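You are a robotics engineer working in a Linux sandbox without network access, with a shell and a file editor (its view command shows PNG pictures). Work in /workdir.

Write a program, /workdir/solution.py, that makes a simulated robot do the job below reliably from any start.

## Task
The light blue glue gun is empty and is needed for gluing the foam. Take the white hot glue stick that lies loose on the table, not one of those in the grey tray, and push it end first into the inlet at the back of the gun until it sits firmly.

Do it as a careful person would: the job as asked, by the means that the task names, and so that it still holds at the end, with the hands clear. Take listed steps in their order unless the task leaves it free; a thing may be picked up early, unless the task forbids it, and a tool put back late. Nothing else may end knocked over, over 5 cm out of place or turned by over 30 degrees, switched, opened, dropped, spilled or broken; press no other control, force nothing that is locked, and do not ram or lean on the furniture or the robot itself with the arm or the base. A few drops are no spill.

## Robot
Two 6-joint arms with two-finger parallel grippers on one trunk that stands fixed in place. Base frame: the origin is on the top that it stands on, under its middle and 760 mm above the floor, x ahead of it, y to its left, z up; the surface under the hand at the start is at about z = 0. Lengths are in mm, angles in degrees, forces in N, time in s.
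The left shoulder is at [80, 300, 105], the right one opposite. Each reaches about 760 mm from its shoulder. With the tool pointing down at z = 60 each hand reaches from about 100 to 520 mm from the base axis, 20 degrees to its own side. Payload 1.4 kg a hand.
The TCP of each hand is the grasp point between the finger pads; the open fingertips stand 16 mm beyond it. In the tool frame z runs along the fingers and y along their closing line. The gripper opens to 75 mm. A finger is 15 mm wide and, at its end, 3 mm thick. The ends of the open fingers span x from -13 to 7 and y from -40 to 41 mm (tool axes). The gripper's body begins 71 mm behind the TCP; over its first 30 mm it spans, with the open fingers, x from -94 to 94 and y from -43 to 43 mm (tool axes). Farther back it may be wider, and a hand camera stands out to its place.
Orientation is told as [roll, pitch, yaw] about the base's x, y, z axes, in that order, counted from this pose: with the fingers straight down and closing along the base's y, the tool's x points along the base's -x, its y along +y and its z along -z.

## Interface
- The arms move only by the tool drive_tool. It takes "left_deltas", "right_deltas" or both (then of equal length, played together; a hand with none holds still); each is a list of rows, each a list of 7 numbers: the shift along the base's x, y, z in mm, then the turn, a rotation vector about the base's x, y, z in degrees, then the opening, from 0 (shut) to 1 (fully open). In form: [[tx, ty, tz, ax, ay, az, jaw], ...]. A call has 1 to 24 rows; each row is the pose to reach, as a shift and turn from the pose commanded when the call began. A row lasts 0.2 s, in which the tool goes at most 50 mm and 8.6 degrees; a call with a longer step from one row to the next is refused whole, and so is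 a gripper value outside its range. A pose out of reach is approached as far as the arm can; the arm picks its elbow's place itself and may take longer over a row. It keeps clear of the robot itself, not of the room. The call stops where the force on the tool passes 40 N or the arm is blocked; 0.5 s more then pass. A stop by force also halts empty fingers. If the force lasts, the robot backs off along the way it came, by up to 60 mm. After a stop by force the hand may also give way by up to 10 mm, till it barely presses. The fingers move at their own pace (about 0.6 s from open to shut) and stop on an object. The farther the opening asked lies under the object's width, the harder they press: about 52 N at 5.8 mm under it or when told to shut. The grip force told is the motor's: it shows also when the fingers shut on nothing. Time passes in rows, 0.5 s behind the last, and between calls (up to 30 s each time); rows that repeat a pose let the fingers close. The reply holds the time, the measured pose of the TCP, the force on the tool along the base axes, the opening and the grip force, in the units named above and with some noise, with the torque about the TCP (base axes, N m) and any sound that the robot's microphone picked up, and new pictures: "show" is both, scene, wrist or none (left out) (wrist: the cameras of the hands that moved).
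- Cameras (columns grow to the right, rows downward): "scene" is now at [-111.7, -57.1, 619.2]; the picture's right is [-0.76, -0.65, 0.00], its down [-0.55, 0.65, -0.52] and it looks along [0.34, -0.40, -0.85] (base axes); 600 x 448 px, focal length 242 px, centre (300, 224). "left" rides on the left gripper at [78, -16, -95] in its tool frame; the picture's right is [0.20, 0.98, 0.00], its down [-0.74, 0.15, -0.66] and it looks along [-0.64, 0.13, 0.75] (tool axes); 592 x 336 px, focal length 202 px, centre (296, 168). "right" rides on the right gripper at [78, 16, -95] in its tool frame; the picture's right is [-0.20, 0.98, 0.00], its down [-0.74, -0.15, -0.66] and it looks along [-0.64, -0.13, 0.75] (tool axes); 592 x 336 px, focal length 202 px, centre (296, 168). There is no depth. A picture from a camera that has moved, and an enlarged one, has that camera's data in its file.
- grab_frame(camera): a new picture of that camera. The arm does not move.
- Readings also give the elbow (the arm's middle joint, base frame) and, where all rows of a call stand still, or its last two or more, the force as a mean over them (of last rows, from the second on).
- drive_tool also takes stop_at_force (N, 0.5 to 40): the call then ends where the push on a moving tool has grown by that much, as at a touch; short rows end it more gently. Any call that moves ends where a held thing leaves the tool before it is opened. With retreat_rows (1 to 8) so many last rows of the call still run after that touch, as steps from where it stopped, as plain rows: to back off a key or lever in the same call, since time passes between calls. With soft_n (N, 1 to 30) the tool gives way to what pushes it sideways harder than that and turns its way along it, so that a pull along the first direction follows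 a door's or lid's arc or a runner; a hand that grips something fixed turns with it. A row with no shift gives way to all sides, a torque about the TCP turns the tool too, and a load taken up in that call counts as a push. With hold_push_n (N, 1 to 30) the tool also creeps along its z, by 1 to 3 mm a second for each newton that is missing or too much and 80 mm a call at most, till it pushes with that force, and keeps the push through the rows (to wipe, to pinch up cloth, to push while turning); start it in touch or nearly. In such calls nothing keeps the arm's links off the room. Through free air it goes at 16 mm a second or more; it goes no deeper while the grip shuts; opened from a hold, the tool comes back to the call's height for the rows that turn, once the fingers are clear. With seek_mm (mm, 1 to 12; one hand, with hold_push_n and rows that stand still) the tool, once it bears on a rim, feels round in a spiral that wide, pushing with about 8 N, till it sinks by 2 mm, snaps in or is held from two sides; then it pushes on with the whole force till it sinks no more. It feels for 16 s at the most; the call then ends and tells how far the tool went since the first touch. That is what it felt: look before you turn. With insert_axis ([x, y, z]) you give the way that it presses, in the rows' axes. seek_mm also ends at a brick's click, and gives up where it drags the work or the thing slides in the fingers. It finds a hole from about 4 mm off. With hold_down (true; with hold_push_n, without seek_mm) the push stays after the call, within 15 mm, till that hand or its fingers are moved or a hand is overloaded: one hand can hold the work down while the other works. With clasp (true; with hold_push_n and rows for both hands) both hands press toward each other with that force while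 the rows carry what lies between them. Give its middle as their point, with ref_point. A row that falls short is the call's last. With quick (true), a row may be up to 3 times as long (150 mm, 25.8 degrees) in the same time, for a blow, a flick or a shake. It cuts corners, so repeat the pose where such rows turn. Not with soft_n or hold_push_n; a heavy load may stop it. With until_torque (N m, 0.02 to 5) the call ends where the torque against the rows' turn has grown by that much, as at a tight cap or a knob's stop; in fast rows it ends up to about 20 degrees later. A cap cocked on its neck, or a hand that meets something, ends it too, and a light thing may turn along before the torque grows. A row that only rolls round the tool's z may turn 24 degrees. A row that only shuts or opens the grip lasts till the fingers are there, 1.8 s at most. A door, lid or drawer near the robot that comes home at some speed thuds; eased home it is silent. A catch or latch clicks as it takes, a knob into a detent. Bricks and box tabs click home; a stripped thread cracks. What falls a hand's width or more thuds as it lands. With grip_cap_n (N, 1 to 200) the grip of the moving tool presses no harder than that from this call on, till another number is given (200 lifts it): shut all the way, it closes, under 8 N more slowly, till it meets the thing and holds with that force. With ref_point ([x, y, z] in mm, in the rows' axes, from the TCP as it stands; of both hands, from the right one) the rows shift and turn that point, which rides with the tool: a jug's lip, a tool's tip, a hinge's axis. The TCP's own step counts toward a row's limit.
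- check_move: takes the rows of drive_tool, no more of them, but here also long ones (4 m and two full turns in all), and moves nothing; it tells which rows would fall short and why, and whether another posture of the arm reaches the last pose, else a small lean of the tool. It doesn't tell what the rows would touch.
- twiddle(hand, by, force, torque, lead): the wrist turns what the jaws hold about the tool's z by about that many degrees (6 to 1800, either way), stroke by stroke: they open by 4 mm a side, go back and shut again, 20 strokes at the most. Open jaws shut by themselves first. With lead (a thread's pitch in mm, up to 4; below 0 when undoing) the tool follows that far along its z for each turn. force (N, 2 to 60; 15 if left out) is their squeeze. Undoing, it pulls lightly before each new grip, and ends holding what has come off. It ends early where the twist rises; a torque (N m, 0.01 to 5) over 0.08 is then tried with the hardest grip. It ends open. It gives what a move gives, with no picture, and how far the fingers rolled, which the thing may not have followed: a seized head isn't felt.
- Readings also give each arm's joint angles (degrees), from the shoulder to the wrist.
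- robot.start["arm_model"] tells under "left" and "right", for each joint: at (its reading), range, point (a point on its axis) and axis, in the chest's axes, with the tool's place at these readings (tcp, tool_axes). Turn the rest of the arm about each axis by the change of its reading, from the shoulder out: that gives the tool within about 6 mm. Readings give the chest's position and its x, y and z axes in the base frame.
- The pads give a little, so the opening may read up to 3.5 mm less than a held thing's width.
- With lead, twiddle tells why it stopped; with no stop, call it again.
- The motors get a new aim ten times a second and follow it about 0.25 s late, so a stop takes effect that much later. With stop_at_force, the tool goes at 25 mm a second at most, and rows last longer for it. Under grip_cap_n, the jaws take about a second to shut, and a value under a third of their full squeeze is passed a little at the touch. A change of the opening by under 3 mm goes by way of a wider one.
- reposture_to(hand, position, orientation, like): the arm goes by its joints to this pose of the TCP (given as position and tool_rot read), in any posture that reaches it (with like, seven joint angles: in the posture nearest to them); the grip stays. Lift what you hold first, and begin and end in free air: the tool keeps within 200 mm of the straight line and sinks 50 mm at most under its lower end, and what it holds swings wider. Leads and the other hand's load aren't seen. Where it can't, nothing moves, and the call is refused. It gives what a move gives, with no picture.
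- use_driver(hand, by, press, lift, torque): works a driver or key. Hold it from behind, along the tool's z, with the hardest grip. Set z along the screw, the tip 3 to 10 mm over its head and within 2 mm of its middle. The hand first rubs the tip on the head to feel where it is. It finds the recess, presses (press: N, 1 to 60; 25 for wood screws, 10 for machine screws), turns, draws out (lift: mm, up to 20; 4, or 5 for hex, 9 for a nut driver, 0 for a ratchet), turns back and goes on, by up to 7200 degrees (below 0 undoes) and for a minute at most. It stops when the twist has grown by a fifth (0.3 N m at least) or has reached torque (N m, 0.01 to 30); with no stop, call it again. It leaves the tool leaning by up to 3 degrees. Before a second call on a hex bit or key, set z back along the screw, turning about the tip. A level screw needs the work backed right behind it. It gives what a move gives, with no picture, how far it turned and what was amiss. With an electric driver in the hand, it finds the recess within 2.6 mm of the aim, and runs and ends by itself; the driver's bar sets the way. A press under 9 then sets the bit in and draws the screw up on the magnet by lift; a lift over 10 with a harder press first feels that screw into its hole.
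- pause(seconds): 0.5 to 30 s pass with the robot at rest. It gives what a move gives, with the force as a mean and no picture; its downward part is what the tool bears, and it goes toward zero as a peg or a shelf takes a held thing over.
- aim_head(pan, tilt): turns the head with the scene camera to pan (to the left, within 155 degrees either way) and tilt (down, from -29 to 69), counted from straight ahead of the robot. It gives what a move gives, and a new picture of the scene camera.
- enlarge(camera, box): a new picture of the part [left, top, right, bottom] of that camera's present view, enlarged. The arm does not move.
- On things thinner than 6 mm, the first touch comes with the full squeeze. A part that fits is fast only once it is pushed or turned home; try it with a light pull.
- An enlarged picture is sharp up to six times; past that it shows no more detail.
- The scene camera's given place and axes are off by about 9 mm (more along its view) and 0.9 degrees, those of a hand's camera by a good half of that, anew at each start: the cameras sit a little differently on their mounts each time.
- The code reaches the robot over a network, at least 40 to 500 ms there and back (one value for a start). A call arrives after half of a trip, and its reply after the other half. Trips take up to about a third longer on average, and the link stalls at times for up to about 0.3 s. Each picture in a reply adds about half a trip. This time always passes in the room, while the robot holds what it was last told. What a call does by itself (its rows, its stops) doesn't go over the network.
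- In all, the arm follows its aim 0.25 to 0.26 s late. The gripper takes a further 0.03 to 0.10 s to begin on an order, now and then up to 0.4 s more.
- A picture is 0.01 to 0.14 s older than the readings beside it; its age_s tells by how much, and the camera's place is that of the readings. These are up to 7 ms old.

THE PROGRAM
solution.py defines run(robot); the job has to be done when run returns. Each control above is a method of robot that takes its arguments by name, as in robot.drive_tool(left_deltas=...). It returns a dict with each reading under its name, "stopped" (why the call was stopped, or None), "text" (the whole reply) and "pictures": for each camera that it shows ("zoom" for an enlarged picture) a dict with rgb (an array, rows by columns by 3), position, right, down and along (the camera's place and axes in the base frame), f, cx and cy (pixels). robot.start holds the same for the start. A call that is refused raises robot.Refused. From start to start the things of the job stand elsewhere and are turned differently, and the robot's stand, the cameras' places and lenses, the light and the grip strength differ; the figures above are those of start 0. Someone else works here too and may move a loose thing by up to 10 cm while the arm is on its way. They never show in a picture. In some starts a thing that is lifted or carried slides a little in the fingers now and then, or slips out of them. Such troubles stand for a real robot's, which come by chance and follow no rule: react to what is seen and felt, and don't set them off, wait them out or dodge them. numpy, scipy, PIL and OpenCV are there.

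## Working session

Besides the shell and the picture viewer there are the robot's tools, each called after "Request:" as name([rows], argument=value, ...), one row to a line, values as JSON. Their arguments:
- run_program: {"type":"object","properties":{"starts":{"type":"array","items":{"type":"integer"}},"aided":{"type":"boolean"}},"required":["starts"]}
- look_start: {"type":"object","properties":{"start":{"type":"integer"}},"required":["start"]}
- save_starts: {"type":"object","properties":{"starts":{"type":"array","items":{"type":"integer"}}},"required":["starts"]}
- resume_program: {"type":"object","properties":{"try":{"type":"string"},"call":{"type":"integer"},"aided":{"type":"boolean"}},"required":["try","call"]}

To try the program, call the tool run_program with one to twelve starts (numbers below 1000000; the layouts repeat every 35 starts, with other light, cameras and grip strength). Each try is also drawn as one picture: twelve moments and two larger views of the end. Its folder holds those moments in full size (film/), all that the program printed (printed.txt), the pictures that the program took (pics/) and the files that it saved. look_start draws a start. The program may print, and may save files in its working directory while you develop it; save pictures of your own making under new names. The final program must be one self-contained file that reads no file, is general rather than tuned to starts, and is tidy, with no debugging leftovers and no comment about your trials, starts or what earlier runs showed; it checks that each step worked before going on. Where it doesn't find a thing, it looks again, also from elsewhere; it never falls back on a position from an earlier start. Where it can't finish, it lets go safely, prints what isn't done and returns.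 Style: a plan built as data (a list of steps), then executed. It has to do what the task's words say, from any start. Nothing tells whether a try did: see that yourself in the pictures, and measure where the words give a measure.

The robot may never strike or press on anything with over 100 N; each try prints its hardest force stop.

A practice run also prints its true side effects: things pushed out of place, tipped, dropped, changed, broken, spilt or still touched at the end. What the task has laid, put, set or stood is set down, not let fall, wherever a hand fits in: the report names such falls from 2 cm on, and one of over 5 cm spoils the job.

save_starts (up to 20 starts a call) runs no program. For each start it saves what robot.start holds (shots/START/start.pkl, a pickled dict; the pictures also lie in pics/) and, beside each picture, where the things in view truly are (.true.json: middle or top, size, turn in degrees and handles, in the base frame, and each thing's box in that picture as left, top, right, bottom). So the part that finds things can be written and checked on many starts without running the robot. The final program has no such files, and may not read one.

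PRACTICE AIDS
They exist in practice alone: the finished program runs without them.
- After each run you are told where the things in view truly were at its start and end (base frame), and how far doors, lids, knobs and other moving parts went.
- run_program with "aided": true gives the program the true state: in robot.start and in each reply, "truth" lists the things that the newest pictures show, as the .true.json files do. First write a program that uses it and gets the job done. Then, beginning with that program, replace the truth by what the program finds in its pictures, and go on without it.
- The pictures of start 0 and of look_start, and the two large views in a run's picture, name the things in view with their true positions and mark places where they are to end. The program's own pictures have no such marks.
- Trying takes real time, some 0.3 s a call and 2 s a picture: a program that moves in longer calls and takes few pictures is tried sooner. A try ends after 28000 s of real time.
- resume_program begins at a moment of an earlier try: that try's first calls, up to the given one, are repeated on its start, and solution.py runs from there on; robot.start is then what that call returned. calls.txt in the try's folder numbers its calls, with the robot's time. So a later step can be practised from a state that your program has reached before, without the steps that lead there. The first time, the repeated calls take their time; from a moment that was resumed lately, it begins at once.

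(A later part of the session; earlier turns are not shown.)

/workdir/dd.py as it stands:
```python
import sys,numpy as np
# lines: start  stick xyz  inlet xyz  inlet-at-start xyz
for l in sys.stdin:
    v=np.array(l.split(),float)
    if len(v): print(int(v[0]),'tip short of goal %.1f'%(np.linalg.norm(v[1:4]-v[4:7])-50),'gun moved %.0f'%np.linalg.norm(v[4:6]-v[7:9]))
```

Request:
run_program(starts=[250012,250038,250021,250006,250024,250018,250026,250016,250025,250030,250007,250022])

```text
start 250012: the program ran to its end; ended at 172 s after 153 calls; force stops 1, the hardest at 41 N; side effects: none; picture: runs/046_start250012/film.png
truly, at the start (base frame, mm): glue gun inlet top [234.0, -147.0, 69.0], turned -80.0 degrees; bamboo board middle [311.0, 284.0, 8.0], turned -97.0 degrees; long foam slab middle [515.0, 270.0, 11.0], turned -96.0 degrees; glue gun plug middle [508.0, -370.0, 45.0], turned -90.0 degrees; glue gun cord middle [298.0, -346.0, 6.0]; card fence middle [250.0, 300.0, 16.0], turned -126.0 degrees; felt pen middle [251.0, 237.0, 21.0], turned -37.0 degrees; foam crumb middle [458.0, 152.0, 3.0], turned -75.0 degrees; pen cap middle [490.0, -167.0, 10.0], turned 179.0 degrees; pen cap middle [520.0, -171.0, 10.0], turned 180.0 degrees; socket switch middle [587.0, -370.0, 38.0], turned to -11.0 degrees (shut -11.0, open 11.0); glue gun middle [228.0, -165.0, 53.0], turned 73.0 degrees; pen cap middle [550.0, -167.0, 10.0], turned -180.0 degrees; foam wing middle [610.0, 346.0, 5.0], turned -110.0 degrees; glue gun trigger middle [231.0, -157.0, 29.0], turned to -0.0 degrees (shut 0.0, open 24.0); foam wing middle [617.0, 311.0, 5.0], turned 75.0 degrees
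truly, at the end (base frame, mm): hot glue stick middle [226.0, -186.0, 97.0], turned 47.0 degrees; glue gun inlet top [239.0, -146.0, 69.0], turned -80.0 degrees; card fence middle [250.0, 300.0, 16.0], turned -126.0 degrees; felt pen middle [251.0, 237.0, 21.0], turned -37.0 degrees; bamboo board middle [311.0, 284.0, 8.0], turned -97.0 degrees; glue gun middle [234.0, -164.0, 53.0], turned 73.0 degrees; pen cap middle [204.0, 174.0, 22.0], turned -37.0 degrees; glue gun trigger middle [236.0, -156.0, 29.0], turned to -0.0 degrees (shut 0.0, open 24.0); glue gun cord middle [298.0, -346.0, 6.0]
truly, parts that move: socket switch turns from -11 (shut) to 11 (open) degrees: -11 at the start, -11 to -11 on the way, -11 at the end; glue gun trigger turns from 0 (shut) to 24 (open) degrees: -0 at the start, -0 to -0 on the way, -0 at the end; wire stand turns from 0 (shut) to 125 (open) degrees: -0 at the start, -0 to 0.1 on the way, -0 at the end
Done: the stick sits firmly in the gun.

start 250038: the program ran to its end; ended at 185 s after 149 calls; force stops 0; side effects: none; picture: runs/046_start250038/film.png
truly, at the start (base frame, mm): glue gun inlet top [323.0, -232.0, 69.0], turned -69.0 degrees; glue gun middle [321.0, -251.0, 53.0], turned 83.0 degrees; bamboo board middle [361.0, 234.0, 8.0], turned -97.0 degrees; card fence middle [300.0, 250.0, 16.0], turned -126.0 degrees; glue gun cord middle [349.0, -394.0, 6.0]; wire stand middle [328.0, -188.0, 9.0], turned to -0.0 degrees (shut 0.0, open 125.0); felt pen middle [301.0, 187.0, 21.0], turned -37.0 degrees; pen cap middle [540.0, -217.0, 10.0], turned 179.0 degrees; foam crumb middle [545.0, 348.0, 3.0], turned -25.0 degrees; hot glue stick middle [430.0, -135.0, 7.0], turned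 -5.0 degrees; hot glue stick middle [446.0, -137.0, 7.0], turned -4.0 degrees; glue stick tray middle [455.0, -135.0, 8.0], turned -94.0 degrees; hot glue stick middle [462.0, -135.0, 7.0], turned -3.0 degrees; hot glue stick middle [478.0, -137.0, 7.0], turned -5.0 degrees; long foam slab middle [565.0, 220.0, 11.0], turned -96.0 degrees; glue gun plug middle [558.0, -420.0, 45.0], turned -90.0 degrees
truly, at the end (base frame, mm): hot glue stick middle [319.0, -273.0, 98.0], turned 126.0 degrees; glue gun inlet top [323.0, -232.0, 69.0], turned -68.0 degrees; glue gun middle [321.0, -251.0, 53.0], turned 85.0 degrees; glue gun trigger middle [322.0, -243.0, 29.0], turned to -0.0 degrees (shut 0.0, open 24.0); card fence middle [300.0, 250.0, 16.0], turned -126.0 degrees; felt pen middle [301.0, 187.0, 21.0], turned -37.0 degrees; wire stand middle [327.0, -188.0, 9.0], turned to -0.0 degrees (shut 0.0, open 125.0); bamboo board middle [361.0, 234.0, 8.0], turned -97.0 degrees; glue gun cord middle [351.0, -393.0, 6.0]
truly, parts that move: wire stand turns from 0 (shut) to 125 (open) degrees: -0 at the start, -0 to -0 on the way, -0 at the end; glue gun trigger turns from 0 (shut) to 24 (open) degrees: -0 at the start, -0 to -0 on the way, -0 at the end
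Done: the stick sits firmly in the gun.

start 250021: the program ran to its end; ended at 238 s after 159 calls; force stops 0; side effects: none; picture: runs/046_start250021/film.png
truly, at the start (base frame, mm): glue gun inlet top [315.0, -240.0, 69.0], turned -90.0 degrees; glue gun middle [307.0, -257.0, 53.0], turned 63.0 degrees; glue gun trigger middle [311.0, -250.0, 29.0], turned to -0.0 degrees (shut 0.0, open 24.0); bamboo board middle [361.0, 234.0, 8.0], turned -97.0 degrees; card fence middle [300.0, 250.0, 16.0], turned -126.0 degrees; wire stand middle [336.0, -201.0, 9.0], turned to -0.0 degrees (shut 0.0, open 125.0); glue gun cord middle [345.0, -401.0, 6.0]; felt pen middle [301.0, 187.0, 21.0], turned -37.0 degrees; pen cap middle [540.0, -217.0, 10.0], turned 179.0 degrees; foam crumb middle [545.0, 348.0, 3.0], turned -25.0 degrees; hot glue stick middle [430.0, -135.0, 7.0], turned -5.0 degrees; hot glue stick middle [446.0, -137.0, 7.0], turned -4.0 degrees; glue stick tray middle [455.0, -135.0, 8.0], turned -94.0 degrees; hot glue stick middle [462.0, -135.0, 7.0], turned -3.0 degrees; hot glue stick middle [478.0, -137.0, 7.0], turned -5.0 degrees; long foam slab middle [565.0, 220.0, 11.0], turned -96.0 degrees
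truly, at the end (base frame, mm): hot glue stick middle [294.0, -279.0, 97.0], turned 124.0 degrees; glue gun inlet top [314.0, -242.0, 69.0], turned -89.0 degrees; glue gun middle [305.0, -259.0, 53.0], turned 63.0 degrees; glue gun trigger middle [309.0, -251.0, 29.0], turned to -0.0 degrees (shut 0.0, open 24.0); card fence middle [300.0, 250.0, 16.0], turned -126.0 degrees; wire stand middle [334.0, -202.0, 9.0], turned to -0.0 degrees (shut 0.0, open 125.0); glue gun cord middle [345.0, -401.0, 6.0]; felt pen middle [301.0, 187.0, 21.0], turned -37.0 degrees; bamboo board middle [361.0, 234.0, 8.0], turned -97.0 degrees; ruler middle [212.0, -140.0, 1.0], turned -87.0 degrees; pen cap middle [254.0, 124.0, 22.0], turned -37.0 degrees
truly, parts that move: glue gun trigger turns from 0 (shut) to 24 (open) degrees: -0 at the start, -0 to -0 on the way, -0 at the end; wire stand turns from 0 (shut) to 125 (open) degrees: -0 at the start, -0 to 0.1 on the way, -0 at the end
Done: the stick sits firmly in the gun.

start 250006: the program ran to its end; ended at 259 s after 207 calls; force stops 0; side effects: none; picture: runs/046_start250006/film.png
truly, at the start (base frame, mm): hot glue stick middle [108.0, -105.0, 4.0], turned -75.0 degrees; glue gun inlet top [283.0, -183.0, 69.0], turned -91.0 degrees; bamboo board middle [311.0, 284.0, 8.0], turned -97.0 degrees; glue gun plug middle [508.0, -370.0, 45.0], turned -90.0 degrees; glue gun cord middle [296.0, -347.0, 6.0]; long foam slab middle [515.0, 270.0, 11.0], turned -96.0 degrees; glue gun middle [274.0, -200.0, 53.0], turned 62.0 degrees; glue gun trigger middle [278.0, -193.0, 29.0], turned to -0.0 degrees (shut 0.0, open 24.0); card fence middle [250.0, 300.0, 16.0], turned -126.0 degrees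; foam crumb middle [495.0, 398.0, 3.0], turned -25.0 degrees; pen cap middle [490.0, -167.0, 10.0], turned 179.0 degrees; felt pen middle [251.0, 237.0, 21.0], turned -37.0 degrees; foam crumb middle [458.0, 152.0, 3.0], turned -75.0 degrees; pen cap middle [520.0, -171.0, 10.0], turned 180.0 degrees; craft chick middle [531.0, 436.0, 38.0], turned -104.0 degrees; socket switch middle [587.0, -370.0, 38.0], turned to -11.0 degrees (shut -11.0, open 11.0)
truly, at the end (base frame, mm): hot glue stick middle [261.0, -219.0, 97.0], turned 145.0 degrees; glue gun inlet top [280.0, -183.0, 69.0], turned -91.0 degrees; glue gun middle [272.0, -199.0, 53.0], turned 62.0 degrees; glue gun trigger middle [275.0, -192.0, 29.0], turned to -0.0 degrees (shut 0.0, open 24.0); glue gun cord middle [296.0, -347.0, 6.0]; card fence middle [250.0, 300.0, 16.0], turned -126.0 degrees; felt pen middle [251.0, 237.0, 21.0], turned -37.0 degrees; bamboo board middle [311.0, 284.0, 8.0], turned -97.0 degrees; pen cap middle [204.0, 174.0, 22.0], turned -37.0 degrees; wire stand middle [301.0, -144.0, 9.0], turned to -0.0 degrees (shut 0.0, open 125.0); glue gun plug middle [508.0, -370.0, 45.0], turned -90.0 degrees
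truly, parts that move: glue gun trigger turns from 0 (shut) to 24 (open) degrees: -0 at the start, -0 to -0 on the way, -0 at the end; socket switch turns from -11 (shut) to 11 (open) degrees: -11 at the start, -11 to -11 on the way, -11 at the end; wire stand turns from 0 (shut) to 125 (open) degrees: -0 at the start, -0 to -0 on the way, -0 at the end
Done: the stick sits firmly in the gun.

start 250024: the program ran to its end; ended at 278 s after 170 calls; force stops 0; side effects: none; picture: runs/046_start250024/film.png
truly, at the start (base frame, mm): glue gun inlet top [239.0, -197.0, 69.0], turned -143.0 degrees; bamboo board middle [311.0, 284.0, 8.0], turned -97.0 degrees; glue gun plug middle [508.0, -370.0, 45.0], turned -90.0 degrees; glue gun cord middle [292.0, -336.0, 6.0]; long foam slab middle [515.0, 270.0, 11.0], turned -96.0 degrees; card fence middle [250.0, 300.0, 16.0], turned -126.0 degrees; pen cap middle [490.0, -167.0, 10.0], turned 179.0 degrees; felt pen middle [251.0, 237.0, 21.0], turned -37.0 degrees; foam crumb middle [458.0, 152.0, 3.0], turned -75.0 degrees; pen cap middle [520.0, -171.0, 10.0], turned 180.0 degrees; glue gun middle [221.0, -200.0, 53.0], turned 10.0 degrees; craft chick middle [531.0, 436.0, 38.0], turned -104.0 degrees; socket switch middle [587.0, -370.0, 38.0], turned to -11.0 degrees (shut -11.0, open 11.0); pen cap middle [550.0, -167.0, 10.0], turned -180.0 degrees; hot glue stick middle [396.0, -87.0, 7.0], turned -4.0 degrees; hot glue stick middle [428.0, -87.0, 7.0], turned -5.0 degrees
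truly, at the end (base frame, mm): hot glue stick middle [205.0, -203.0, 98.0], turned 29.0 degrees; glue gun inlet top [245.0, -195.0, 69.0], turned -143.0 degrees; glue gun middle [227.0, -198.0, 53.0], turned 10.0 degrees; card fence middle [250.0, 300.0, 16.0], turned -126.0 degrees; felt pen middle [251.0, 237.0, 21.0], turned -37.0 degrees; glue gun trigger middle [235.0, -197.0, 29.0], turned to -0.0 degrees (shut 0.0, open 24.0); bamboo board middle [311.0, 284.0, 8.0], turned -97.0 degrees; glue gun cord middle [293.0, -336.0, 6.0]; pen cap middle [204.0, 174.0, 22.0], turned -37.0 degrees; wire stand middle [289.0, -188.0, 9.0], turned to -0.0 degrees (shut 0.0, open 125.0)
truly, parts that move: socket switch turns from -11 (shut) to 11 (open) degrees: -11 at the start, -11 to -11 on the way, -11 at the end; glue gun trigger turns from 0 (shut) to 24 (open) degrees: -0 at the start, -0 to -0 on the way, -0 at the end; wire stand turns from 0 (shut) to 125 (open) degrees: -0 at the start, -0 to -0 on the way, -0 at the end
Done: the stick sits firmly in the gun.

start 250018: the program ran to its end; ended at 213 s after 164 calls; force stops 0; side effects: none; picture: runs/046_start250018/film.png
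truly, at the start (base frame, mm): glue gun inlet top [300.0, -208.0, 69.0], turned -143.0 degrees; bamboo board middle [361.0, 284.0, 8.0], turned -97.0 degrees; glue gun cord middle [345.0, -340.0, 6.0]; card fence middle [300.0, 300.0, 16.0], turned -126.0 degrees; felt pen middle [301.0, 237.0, 21.0], turned -37.0 degrees; wire stand middle [344.0, -200.0, 9.0], turned to -0.0 degrees (shut 0.0, open 125.0); glue gun middle [282.0, -211.0, 53.0], turned 10.0 degrees; glue gun plug middle [558.0, -370.0, 45.0], turned -90.0 degrees; long foam slab middle [565.0, 270.0, 11.0], turned -96.0 degrees; foam crumb middle [545.0, 398.0, 3.0], turned -25.0 degrees; pen cap middle [254.0, 174.0, 22.0], turned -37.0 degrees; foam crumb middle [508.0, 152.0, 3.0], turned -75.0 degrees; pen cap middle [540.0, -167.0, 10.0], turned 179.0 degrees; pen cap middle [570.0, -171.0, 10.0], turned 180.0 degrees; hot glue stick middle [430.0, -85.0, 7.0], turned -5.0 degrees; hot glue stick middle [446.0, -87.0, 7.0], turned -4.0 degrees
truly, at the end (base frame, mm): hot glue stick middle [268.0, -211.0, 98.0], turned 107.0 degrees; glue gun inlet top [308.0, -205.0, 69.0], turned -143.0 degrees; glue gun middle [290.0, -208.0, 53.0], turned 10.0 degrees; card fence middle [300.0, 300.0, 16.0], turned -126.0 degrees; felt pen middle [301.0, 237.0, 21.0], turned -37.0 degrees; pen cap middle [254.0, 174.0, 22.0], turned -37.0 degrees; glue gun trigger middle [298.0, -207.0, 29.0], turned to -0.0 degrees (shut 0.0, open 24.0); bamboo board middle [361.0, 284.0, 8.0], turned -97.0 degrees; glue gun cord middle [347.0, -340.0, 6.0]
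truly, parts that move: wire stand turns from 0 (shut) to 125 (open) degrees: -0 at the start, -0 to -0 on the way, -0 at the end; glue gun trigger turns from 0 (shut) to 24 (open) degrees: -0 at the start, -0 to -0 on the way, -0 at the end; socket switch turns from -11 (shut) to 11 (open) degrees: -11 at the start, -11 to -11 on the way, -11 at the end
Done: the stick sits firmly in the gun.

start 250026: the program ran to its end; ended at 193 s after 145 calls; force stops 0; side effects: none; picture: runs/046_start250026/film.png
truly, at the start (base frame, mm): glue gun inlet top [247.0, -63.0, 69.0], turned -62.0 degrees; bamboo board middle [361.0, 234.0, 8.0], turned -97.0 degrees; glue gun cord middle [346.0, -356.0, 6.0]; card fence middle [300.0, 250.0, 16.0], turned -126.0 degrees; felt pen middle [301.0, 187.0, 21.0], turned -37.0 degrees; foam crumb middle [545.0, 348.0, 3.0], turned -25.0 degrees; pen cap middle [540.0, -217.0, 10.0], turned 179.0 degrees; hot glue stick middle [430.0, -135.0, 7.0], turned -5.0 degrees; hot glue stick middle [446.0, -137.0, 7.0], turned -4.0 degrees; glue stick tray middle [455.0, -135.0, 8.0], turned -94.0 degrees; hot glue stick middle [462.0, -135.0, 7.0], turned -3.0 degrees; hot glue stick middle [478.0, -137.0, 7.0], turned -5.0 degrees; long foam slab middle [565.0, 220.0, 11.0], turned -96.0 degrees; glue gun plug middle [558.0, -420.0, 45.0], turned -90.0 degrees; pen cap middle [570.0, -221.0, 10.0], turned 180.0 degrees; craft chick middle [581.0, 386.0, 38.0], turned -104.0 degrees
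truly, at the end (base frame, mm): hot glue stick middle [247.0, -104.0, 97.0], turned 152.0 degrees; glue gun inlet top [247.0, -62.0, 69.0], turned -62.0 degrees; card fence middle [300.0, 250.0, 16.0], turned -126.0 degrees; felt pen middle [301.0, 187.0, 21.0], turned -37.0 degrees; bamboo board middle [361.0, 234.0, 8.0], turned -97.0 degrees; glue gun middle [247.0, -81.0, 53.0], turned 90.0 degrees; glue gun cord middle [346.0, -355.0, 6.0]; pen cap middle [254.0, 124.0, 22.0], turned -37.0 degrees
truly, parts that move: glue gun trigger turns from 0 (shut) to 24 (open) degrees: -0 at the start, -0 to -0 on the way, -0 at the end; wire stand turns from 0 (shut) to 125 (open) degrees: -0 at the start, -0 to -0 on the way, -0 at the end
Done: the stick sits firmly in the gun.

start 250016: the program ran to its end; ended at 202 s after 154 calls; force stops 0; side effects: none; picture: runs/046_start250016/film.png
truly, at the start (base frame, mm): hot glue stick middle [278.0, -444.0, 4.0], turned -39.0 degrees; glue gun inlet top [274.0, -253.0, 70.0], turned 23.0 degrees; bamboo board middle [311.0, 284.0, 8.0], turned -97.0 degrees; long foam slab middle [515.0, 270.0, 11.0], turned -96.0 degrees; card fence middle [250.0, 300.0, 16.0], turned -126.0 degrees; felt pen middle [251.0, 237.0, 21.0], turned -37.0 degrees; foam crumb middle [458.0, 152.0, 3.0], turned -75.0 degrees; craft chick middle [531.0, 436.0, 38.0], turned -104.0 degrees; foam wing middle [610.0, 346.0, 5.0], turned -110.0 degrees; foam crumb middle [560.0, 150.0, 3.0], turned 25.0 degrees; foam wing middle [617.0, 311.0, 5.0], turned 75.0 degrees; pen cap middle [204.0, 174.0, 22.0], turned -37.0 degrees; small foam block middle [488.0, 85.0, 11.0], turned -81.0 degrees; foam egg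 middle [502.0, 515.0, 27.0], turned -160.0 degrees; foam flower middle [623.0, 235.0, 5.0], turned -90.0 degrees; foam wing middle [644.0, 304.0, 5.0], turned 115.0 degrees
truly, at the end (base frame, mm): hot glue stick middle [315.0, -255.0, 100.0], turned -60.0 degrees; glue gun inlet top [275.0, -254.0, 70.0], turned 23.0 degrees; glue gun middle [294.0, -255.0, 55.0], turned 177.0 degrees; glue gun trigger middle [286.0, -254.0, 31.0], turned to -0.0 degrees (shut 0.0, open 24.0); card fence middle [250.0, 300.0, 16.0], turned -126.0 degrees; felt pen middle [251.0, 237.0, 21.0], turned -37.0 degrees; bamboo board middle [311.0, 284.0, 8.0], turned -97.0 degrees; wire stand middle [232.0, -251.0, 9.0], turned to -0.0 degrees (shut 0.0, open 125.0); pen cap middle [204.0, 174.0, 22.0], turned -37.0 degrees; glue gun cord middle [325.0, -335.0, 7.0]
truly, parts that move: wire stand turns from 0 (shut) to 125 (open) degrees: -0 at the start, -0 to -0 on the way, -0 at the end; glue gun trigger turns from 0 (shut) to 24 (open) degrees: -0 at the start, -0 to -0 on the way, -0 at the end; socket switch turns from -11 (shut) to 11 (open) degrees: -11 at the start, -11 to -11 on the way, -11 at the end
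Done: the stick sits firmly in the gun.

start 250025: the program ran to its end; ended at 184 s after 134 calls; force stops 0; side effects: none; picture: runs/046_start250025/film.png
truly, at the start (base frame, mm): hot glue stick middle [318.0, -358.0, 6.0], turned -164.0 degrees; glue gun inlet top [304.0, -167.0, 69.0], turned 28.0 degrees; glue gun cord middle [372.0, -278.0, 6.0]; bamboo board middle [361.0, 334.0, 8.0], turned -97.0 degrees; felt pen middle [301.0, 287.0, 21.0], turned -37.0 degrees; card fence middle [300.0, 350.0, 16.0], turned -126.0 degrees; glue gun middle [323.0, -167.0, 53.0], turned -179.0 degrees; glue gun plug middle [558.0, -320.0, 45.0], turned -90.0 degrees; foam crumb middle [508.0, 202.0, 3.0], turned -75.0 degrees; pen cap middle [254.0, 224.0, 22.0], turned -37.0 degrees; long foam slab middle [565.0, 320.0, 11.0], turned -96.0 degrees; wire stand middle [259.0, -167.0, 9.0], turned to -0.0 degrees (shut 0.0, open 125.0); card offcut middle [438.0, 95.0, 0.0], turned -70.0 degrees; small foam block middle [538.0, 135.0, 11.0], turned -81.0 degrees; card offcut middle [410.0, 86.0, 0.0], turned 0.0 degrees; socket switch middle [637.0, -320.0, 38.0], turned to -11.0 degrees (shut -11.0, open 11.0)
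truly, at the end (base frame, mm): hot glue stick middle [344.0, -165.0, 97.0], turned -97.0 degrees; glue gun inlet top [302.0, -166.0, 69.0], turned 27.0 degrees; glue gun middle [321.0, -166.0, 53.0], turned 180.0 degrees; felt pen middle [301.0, 287.0, 21.0], turned -37.0 degrees; pen cap middle [254.0, 224.0, 22.0], turned -37.0 degrees; card fence middle [300.0, 350.0, 16.0], turned -126.0 degrees; glue gun trigger middle [313.0, -166.0, 29.0], turned to -0.0 degrees (shut 0.0, open 24.0); glue gun cord middle [372.0, -279.0, 6.0]; bamboo board middle [361.0, 334.0, 8.0], turned -97.0 degrees; wire stand middle [258.0, -166.0, 9.0], turned to -0.0 degrees (shut 0.0, open 125.0)
truly, parts that move: wire stand turns from 0 (shut) to 125 (open) degrees: -0 at the start, -0 to 0.1 on the way, -0 at the end; socket switch turns from -11 (shut) to 11 (open) degrees: -11 at the start, -11 to -11 on the way, -11 at the end; glue gun trigger turns from 0 (shut) to 24 (open) degrees: -0 at the start, -0 to -0 on the way, -0 at the end
Done: the stick sits firmly in the gun.

start 250030: the program ran to its end; ended at 212 s after 136 calls; force stops 0; side effects: none; picture: runs/046_start250030/film.png
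truly, at the start (base frame, mm): hot glue stick middle [348.0, -376.0, 5.0], turned -127.0 degrees; glue gun inlet top [342.0, -184.0, 69.0], turned 25.0 degrees; glue gun cord middle [380.0, -279.0, 7.0]; bamboo board middle [361.0, 334.0, 8.0], turned -97.0 degrees; glue gun middle [360.0, -184.0, 53.0], turned 178.0 degrees; felt pen middle [301.0, 287.0, 21.0], turned -37.0 degrees; glue gun trigger middle [352.0, -184.0, 29.0], turned to -0.0 degrees (shut 0.0, open 24.0); card fence middle [300.0, 350.0, 16.0], turned -126.0 degrees; glue gun plug middle [558.0, -320.0, 45.0], turned -90.0 degrees; pen cap middle [254.0, 224.0, 22.0], turned -37.0 degrees; long foam slab middle [565.0, 320.0, 11.0], turned -96.0 degrees; card offcut middle [438.0, 95.0, 0.0], turned -70.0 degrees; small foam block middle [538.0, 135.0, 11.0], turned -81.0 degrees; card offcut middle [410.0, 86.0, 0.0], turned 0.0 degrees; socket switch middle [637.0, -320.0, 38.0], turned to -11.0 degrees (shut -11.0, open 11.0); pen cap middle [540.0, -117.0, 10.0], turned 179.0 degrees
truly, at the end (base frame, mm): hot glue stick middle [377.0, -183.0, 98.0], turned -121.0 degrees; glue gun inlet top [336.0, -182.0, 69.0], turned 27.0 degrees; glue gun middle [355.0, -182.0, 53.0], turned 179.0 degrees; glue gun trigger middle [347.0, -182.0, 29.0], turned to -0.0 degrees (shut 0.0, open 24.0); felt pen middle [301.0, 287.0, 21.0], turned -37.0 degrees; pen cap middle [254.0, 224.0, 22.0], turned -37.0 degrees; wire stand middle [292.0, -182.0, 9.0], turned to -0.0 degrees (shut 0.0, open 125.0); card fence middle [300.0, 350.0, 16.0], turned -126.0 degrees; glue gun cord middle [379.0, -279.0, 7.0]; bamboo board middle [361.0, 334.0, 8.0], turned -97.0 degrees
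truly, parts that move: glue gun trigger turns from 0 (shut) to 24 (open) degrees: -0 at the start, -0 to -0 on the way, -0 at the end; socket switch turns from -11 (shut) to 11 (open) degrees: -11 at the start, -11 to -11 on the way, -11 at the end; wire stand turns from 0 (shut) to 125 (open) degrees: -0 at the start, -0 to -0 on the way, -0 at the end
Done: the stick sits firmly in the gun.

start 250007: the program ran to its end; ended at 175 s after 144 calls; force stops 0; side effects: none; picture: runs/046_start250007/film.png
truly, at the start (base frame, mm): hot glue stick middle [439.0, -281.0, 4.0], turned -95.0 degrees; glue gun inlet top [268.0, -179.0, 71.0], turned 75.0 degrees; glue gun plug middle [508.0, -320.0, 45.0], turned -90.0 degrees; glue gun cord middle [327.0, -259.0, 7.0]; bamboo board middle [311.0, 334.0, 8.0], turned -97.0 degrees; long foam slab middle [515.0, 320.0, 11.0], turned -96.0 degrees; foam crumb middle [458.0, 202.0, 3.0], turned -75.0 degrees; felt pen middle [251.0, 287.0, 21.0], turned -37.0 degrees; glue gun middle [280.0, -165.0, 55.0], turned -126.0 degrees; card fence middle [250.0, 350.0, 16.0], turned -126.0 degrees; socket switch middle [587.0, -320.0, 38.0], turned to -11.0 degrees (shut -11.0, open 11.0); foam crumb middle [495.0, 448.0, 3.0], turned -25.0 degrees; small foam block middle [488.0, 135.0, 11.0], turned -81.0 degrees; pen cap middle [490.0, -117.0, 10.0], turned 179.0 degrees; pen cap middle [204.0, 224.0, 22.0], turned -37.0 degrees; card offcut middle [388.0, 95.0, 0.0], turned -70.0 degrees
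truly, at the end (base frame, mm): hot glue stick middle [287.0, -143.0, 98.0], turned 172.0 degrees; glue gun inlet top [265.0, -179.0, 71.0], turned 76.0 degrees; glue gun middle [277.0, -165.0, 55.0], turned -125.0 degrees; glue gun trigger middle [274.0, -173.0, 31.0], turned to -0.0 degrees (shut 0.0, open 24.0); felt pen middle [251.0, 287.0, 21.0], turned -37.0 degrees; wire stand middle [243.0, -219.0, 12.0], turned to -0.0 degrees (shut 0.0, open 125.0); card fence middle [250.0, 350.0, 16.0], turned -126.0 degrees; glue gun cord middle [327.0, -255.0, 7.0]; pen cap middle [204.0, 224.0, 22.0], turned -37.0 degrees; bamboo board middle [311.0, 334.0, 8.0], turned -97.0 degrees; glue gun plug middle [508.0, -320.0, 45.0], turned -90.0 degrees
truly, parts that move: socket switch turns from -11 (shut) to 11 (open) degrees: -11 at the start, -11 to -11 on the way, -11 at the end; glue gun trigger turns from 0 (shut) to 24 (open) degrees: -0 at the start, -0 to -0 on the way, -0 at the end; wire stand turns from 0 (shut) to 125 (open) degrees: -0 at the start, -0 to -0 on the way, -0 at the end
Done: the stick sits firmly in the gun.

start 250022: the program ran to its end; ended at 280 s after 288 calls; force stops 0; side effects: none; picture: runs/046_start250022/film.png
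truly, at the start (base frame, mm): glue gun inlet top [346.0, -156.0, 69.0], turned -100.0 degrees; bamboo board middle [361.0, 284.0, 8.0], turned -97.0 degrees; glue gun cord middle [348.0, -342.0, 6.0]; card fence middle [300.0, 300.0, 16.0], turned -126.0 degrees; glue gun middle [335.0, -171.0, 53.0], turned 53.0 degrees; felt pen middle [301.0, 237.0, 21.0], turned -37.0 degrees; glue gun trigger middle [340.0, -165.0, 29.0], turned to -0.0 degrees (shut 0.0, open 24.0); glue gun plug middle [558.0, -370.0, 45.0], turned -90.0 degrees; long foam slab middle [565.0, 270.0, 11.0], turned -96.0 degrees; wire stand middle [373.0, -121.0, 9.0], turned to -0.0 degrees (shut 0.0, open 125.0); foam crumb middle [508.0, 152.0, 3.0], turned -75.0 degrees; pen cap middle [254.0, 174.0, 22.0], turned -37.0 degrees; pen cap middle [540.0, -167.0, 10.0], turned 179.0 degrees; pen cap middle [570.0, -171.0, 10.0], turned 180.0 degrees; hot glue stick middle [430.0, -85.0, 7.0], turned -5.0 degrees; hot glue stick middle [446.0, -87.0, 7.0], turned -4.0 degrees
truly, at the end (base frame, mm): hot glue stick middle [328.0, -188.0, 97.0], turned 29.0 degrees; glue gun inlet top [352.0, -153.0, 69.0], turned -98.0 degrees; card fence middle [300.0, 300.0, 16.0], turned -126.0 degrees; felt pen middle [301.0, 237.0, 21.0], turned -37.0 degrees; glue gun middle [341.0, -169.0, 53.0], turned 55.0 degrees; pen cap middle [254.0, 174.0, 22.0], turned -37.0 degrees; bamboo board middle [361.0, 284.0, 8.0], turned -97.0 degrees; glue gun trigger middle [346.0, -162.0, 29.0], turned to -0.0 degrees (shut 0.0, open 24.0); glue gun cord middle [350.0, -341.0, 6.0]
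truly, parts that move: glue gun trigger turns from 0 (shut) to 24 (open) degrees: -0 at the start, -0 to -0 on the way, -0 at the end; wire stand turns from 0 (shut) to 125 (open) degrees: -0 at the start, -0 to -0 on the way, -0 at the end; socket switch turns from -11 (shut) to 11 (open) degrees: -11 at the start, -11 to -11 on the way, -11 at the end
Could not put its tip into the inlet: the stick did not enter the inlet.
Done: the stick sits firmly in the gun.
```

```bash
cd /workdir && python3 dd.py <<'EOF'
250012 226 -186 97 239 -146 69 234 -147
250038 319 -273 98 323 -232 69 323 -232
250021 294 -279 97 314 -242 69 315 -240
250006 261 -219 97 280 -183 69 283 -183
250024 205 -203 98 245 -195 69 239 -197
250018 268 -211 98 308 -205 69 300 -208
250026 247 -104 97 247 -62 69 247 -63
250016 315 -255 100 275 -254 70 274 -253
250025 344 -165 97 302 -166 69 304 -167
250030 377 -183 98 336 -182 69 342 -184
250007 287 -143 98 265 -179 71 268 -179
250022 328 -188 97 352 -153 69 346 -156
EOF
grep -H Could runs/046_*/printed.txt; cmp solution.py runs/046_start250022/solution.py && echo same
```

```text
250012 tip short of goal 0.5 gun moved 5
250038 tip short of goal 0.4 gun moved 0
250021 tip short of goal 0.5 gun moved 2
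250006 tip short of goal -0.6 gun moved 3
250024 tip short of goal 0.0 gun moved 6
250018 tip short of goal -0.2 gun moved 9
250026 tip short of goal 0.5 gun moved 1
250016 tip short of goal 0.0 gun moved 1
250025 tip short of goal 0.5 gun moved 2
250030 tip short of goal 0.2 gun moved 6
250007 tip short of goal 0.1 gun moved 3
250022 tip short of goal 0.8 gun moved 7
runs/046_start250022/printed.txt:Could not put its tip into the inlet: the stick did not enter the inlet.
same
```

View /workdir/runs/046_start250022/film.png

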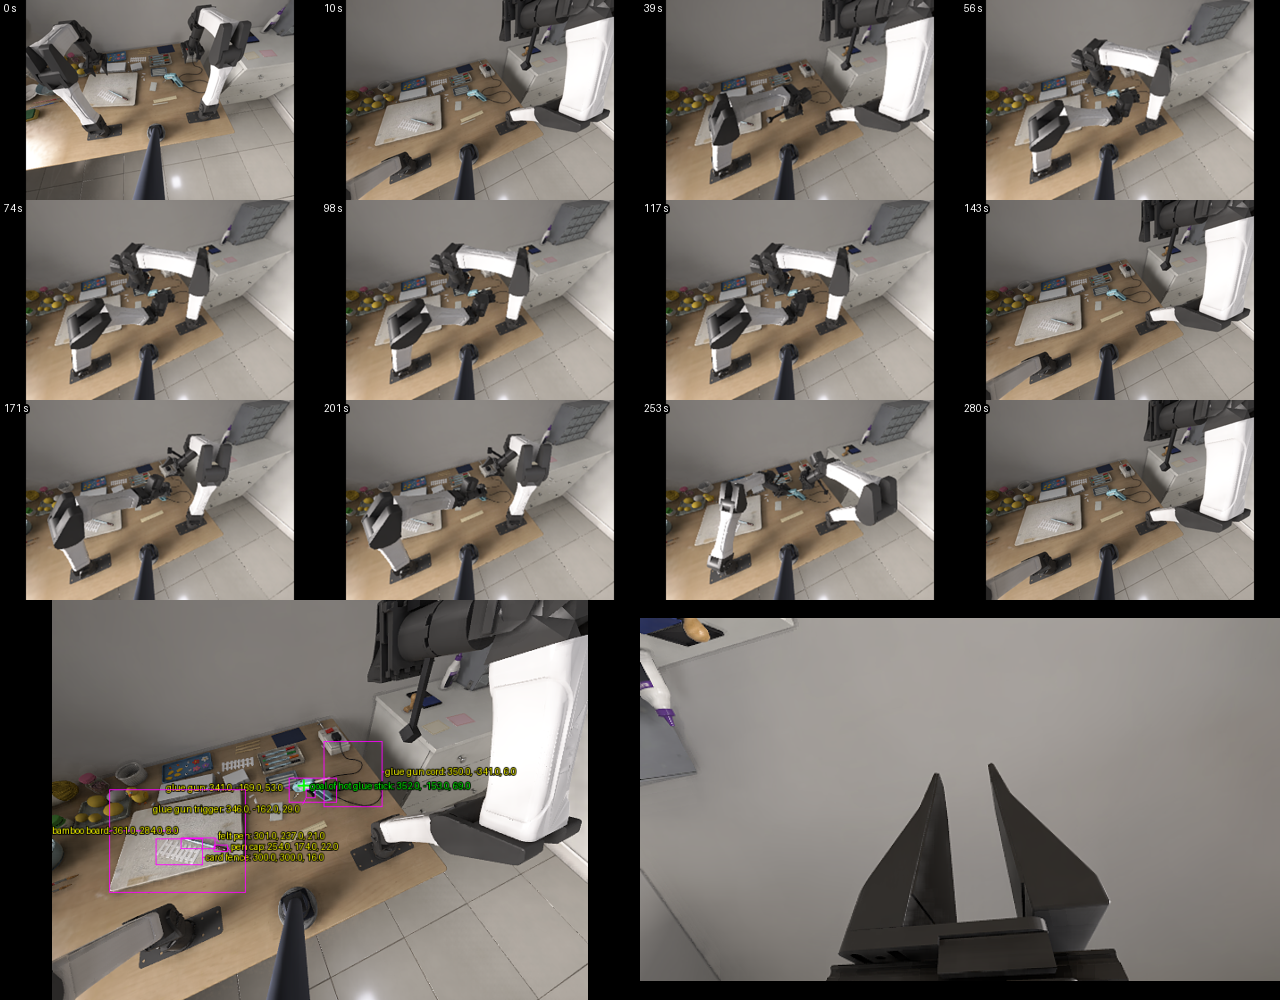

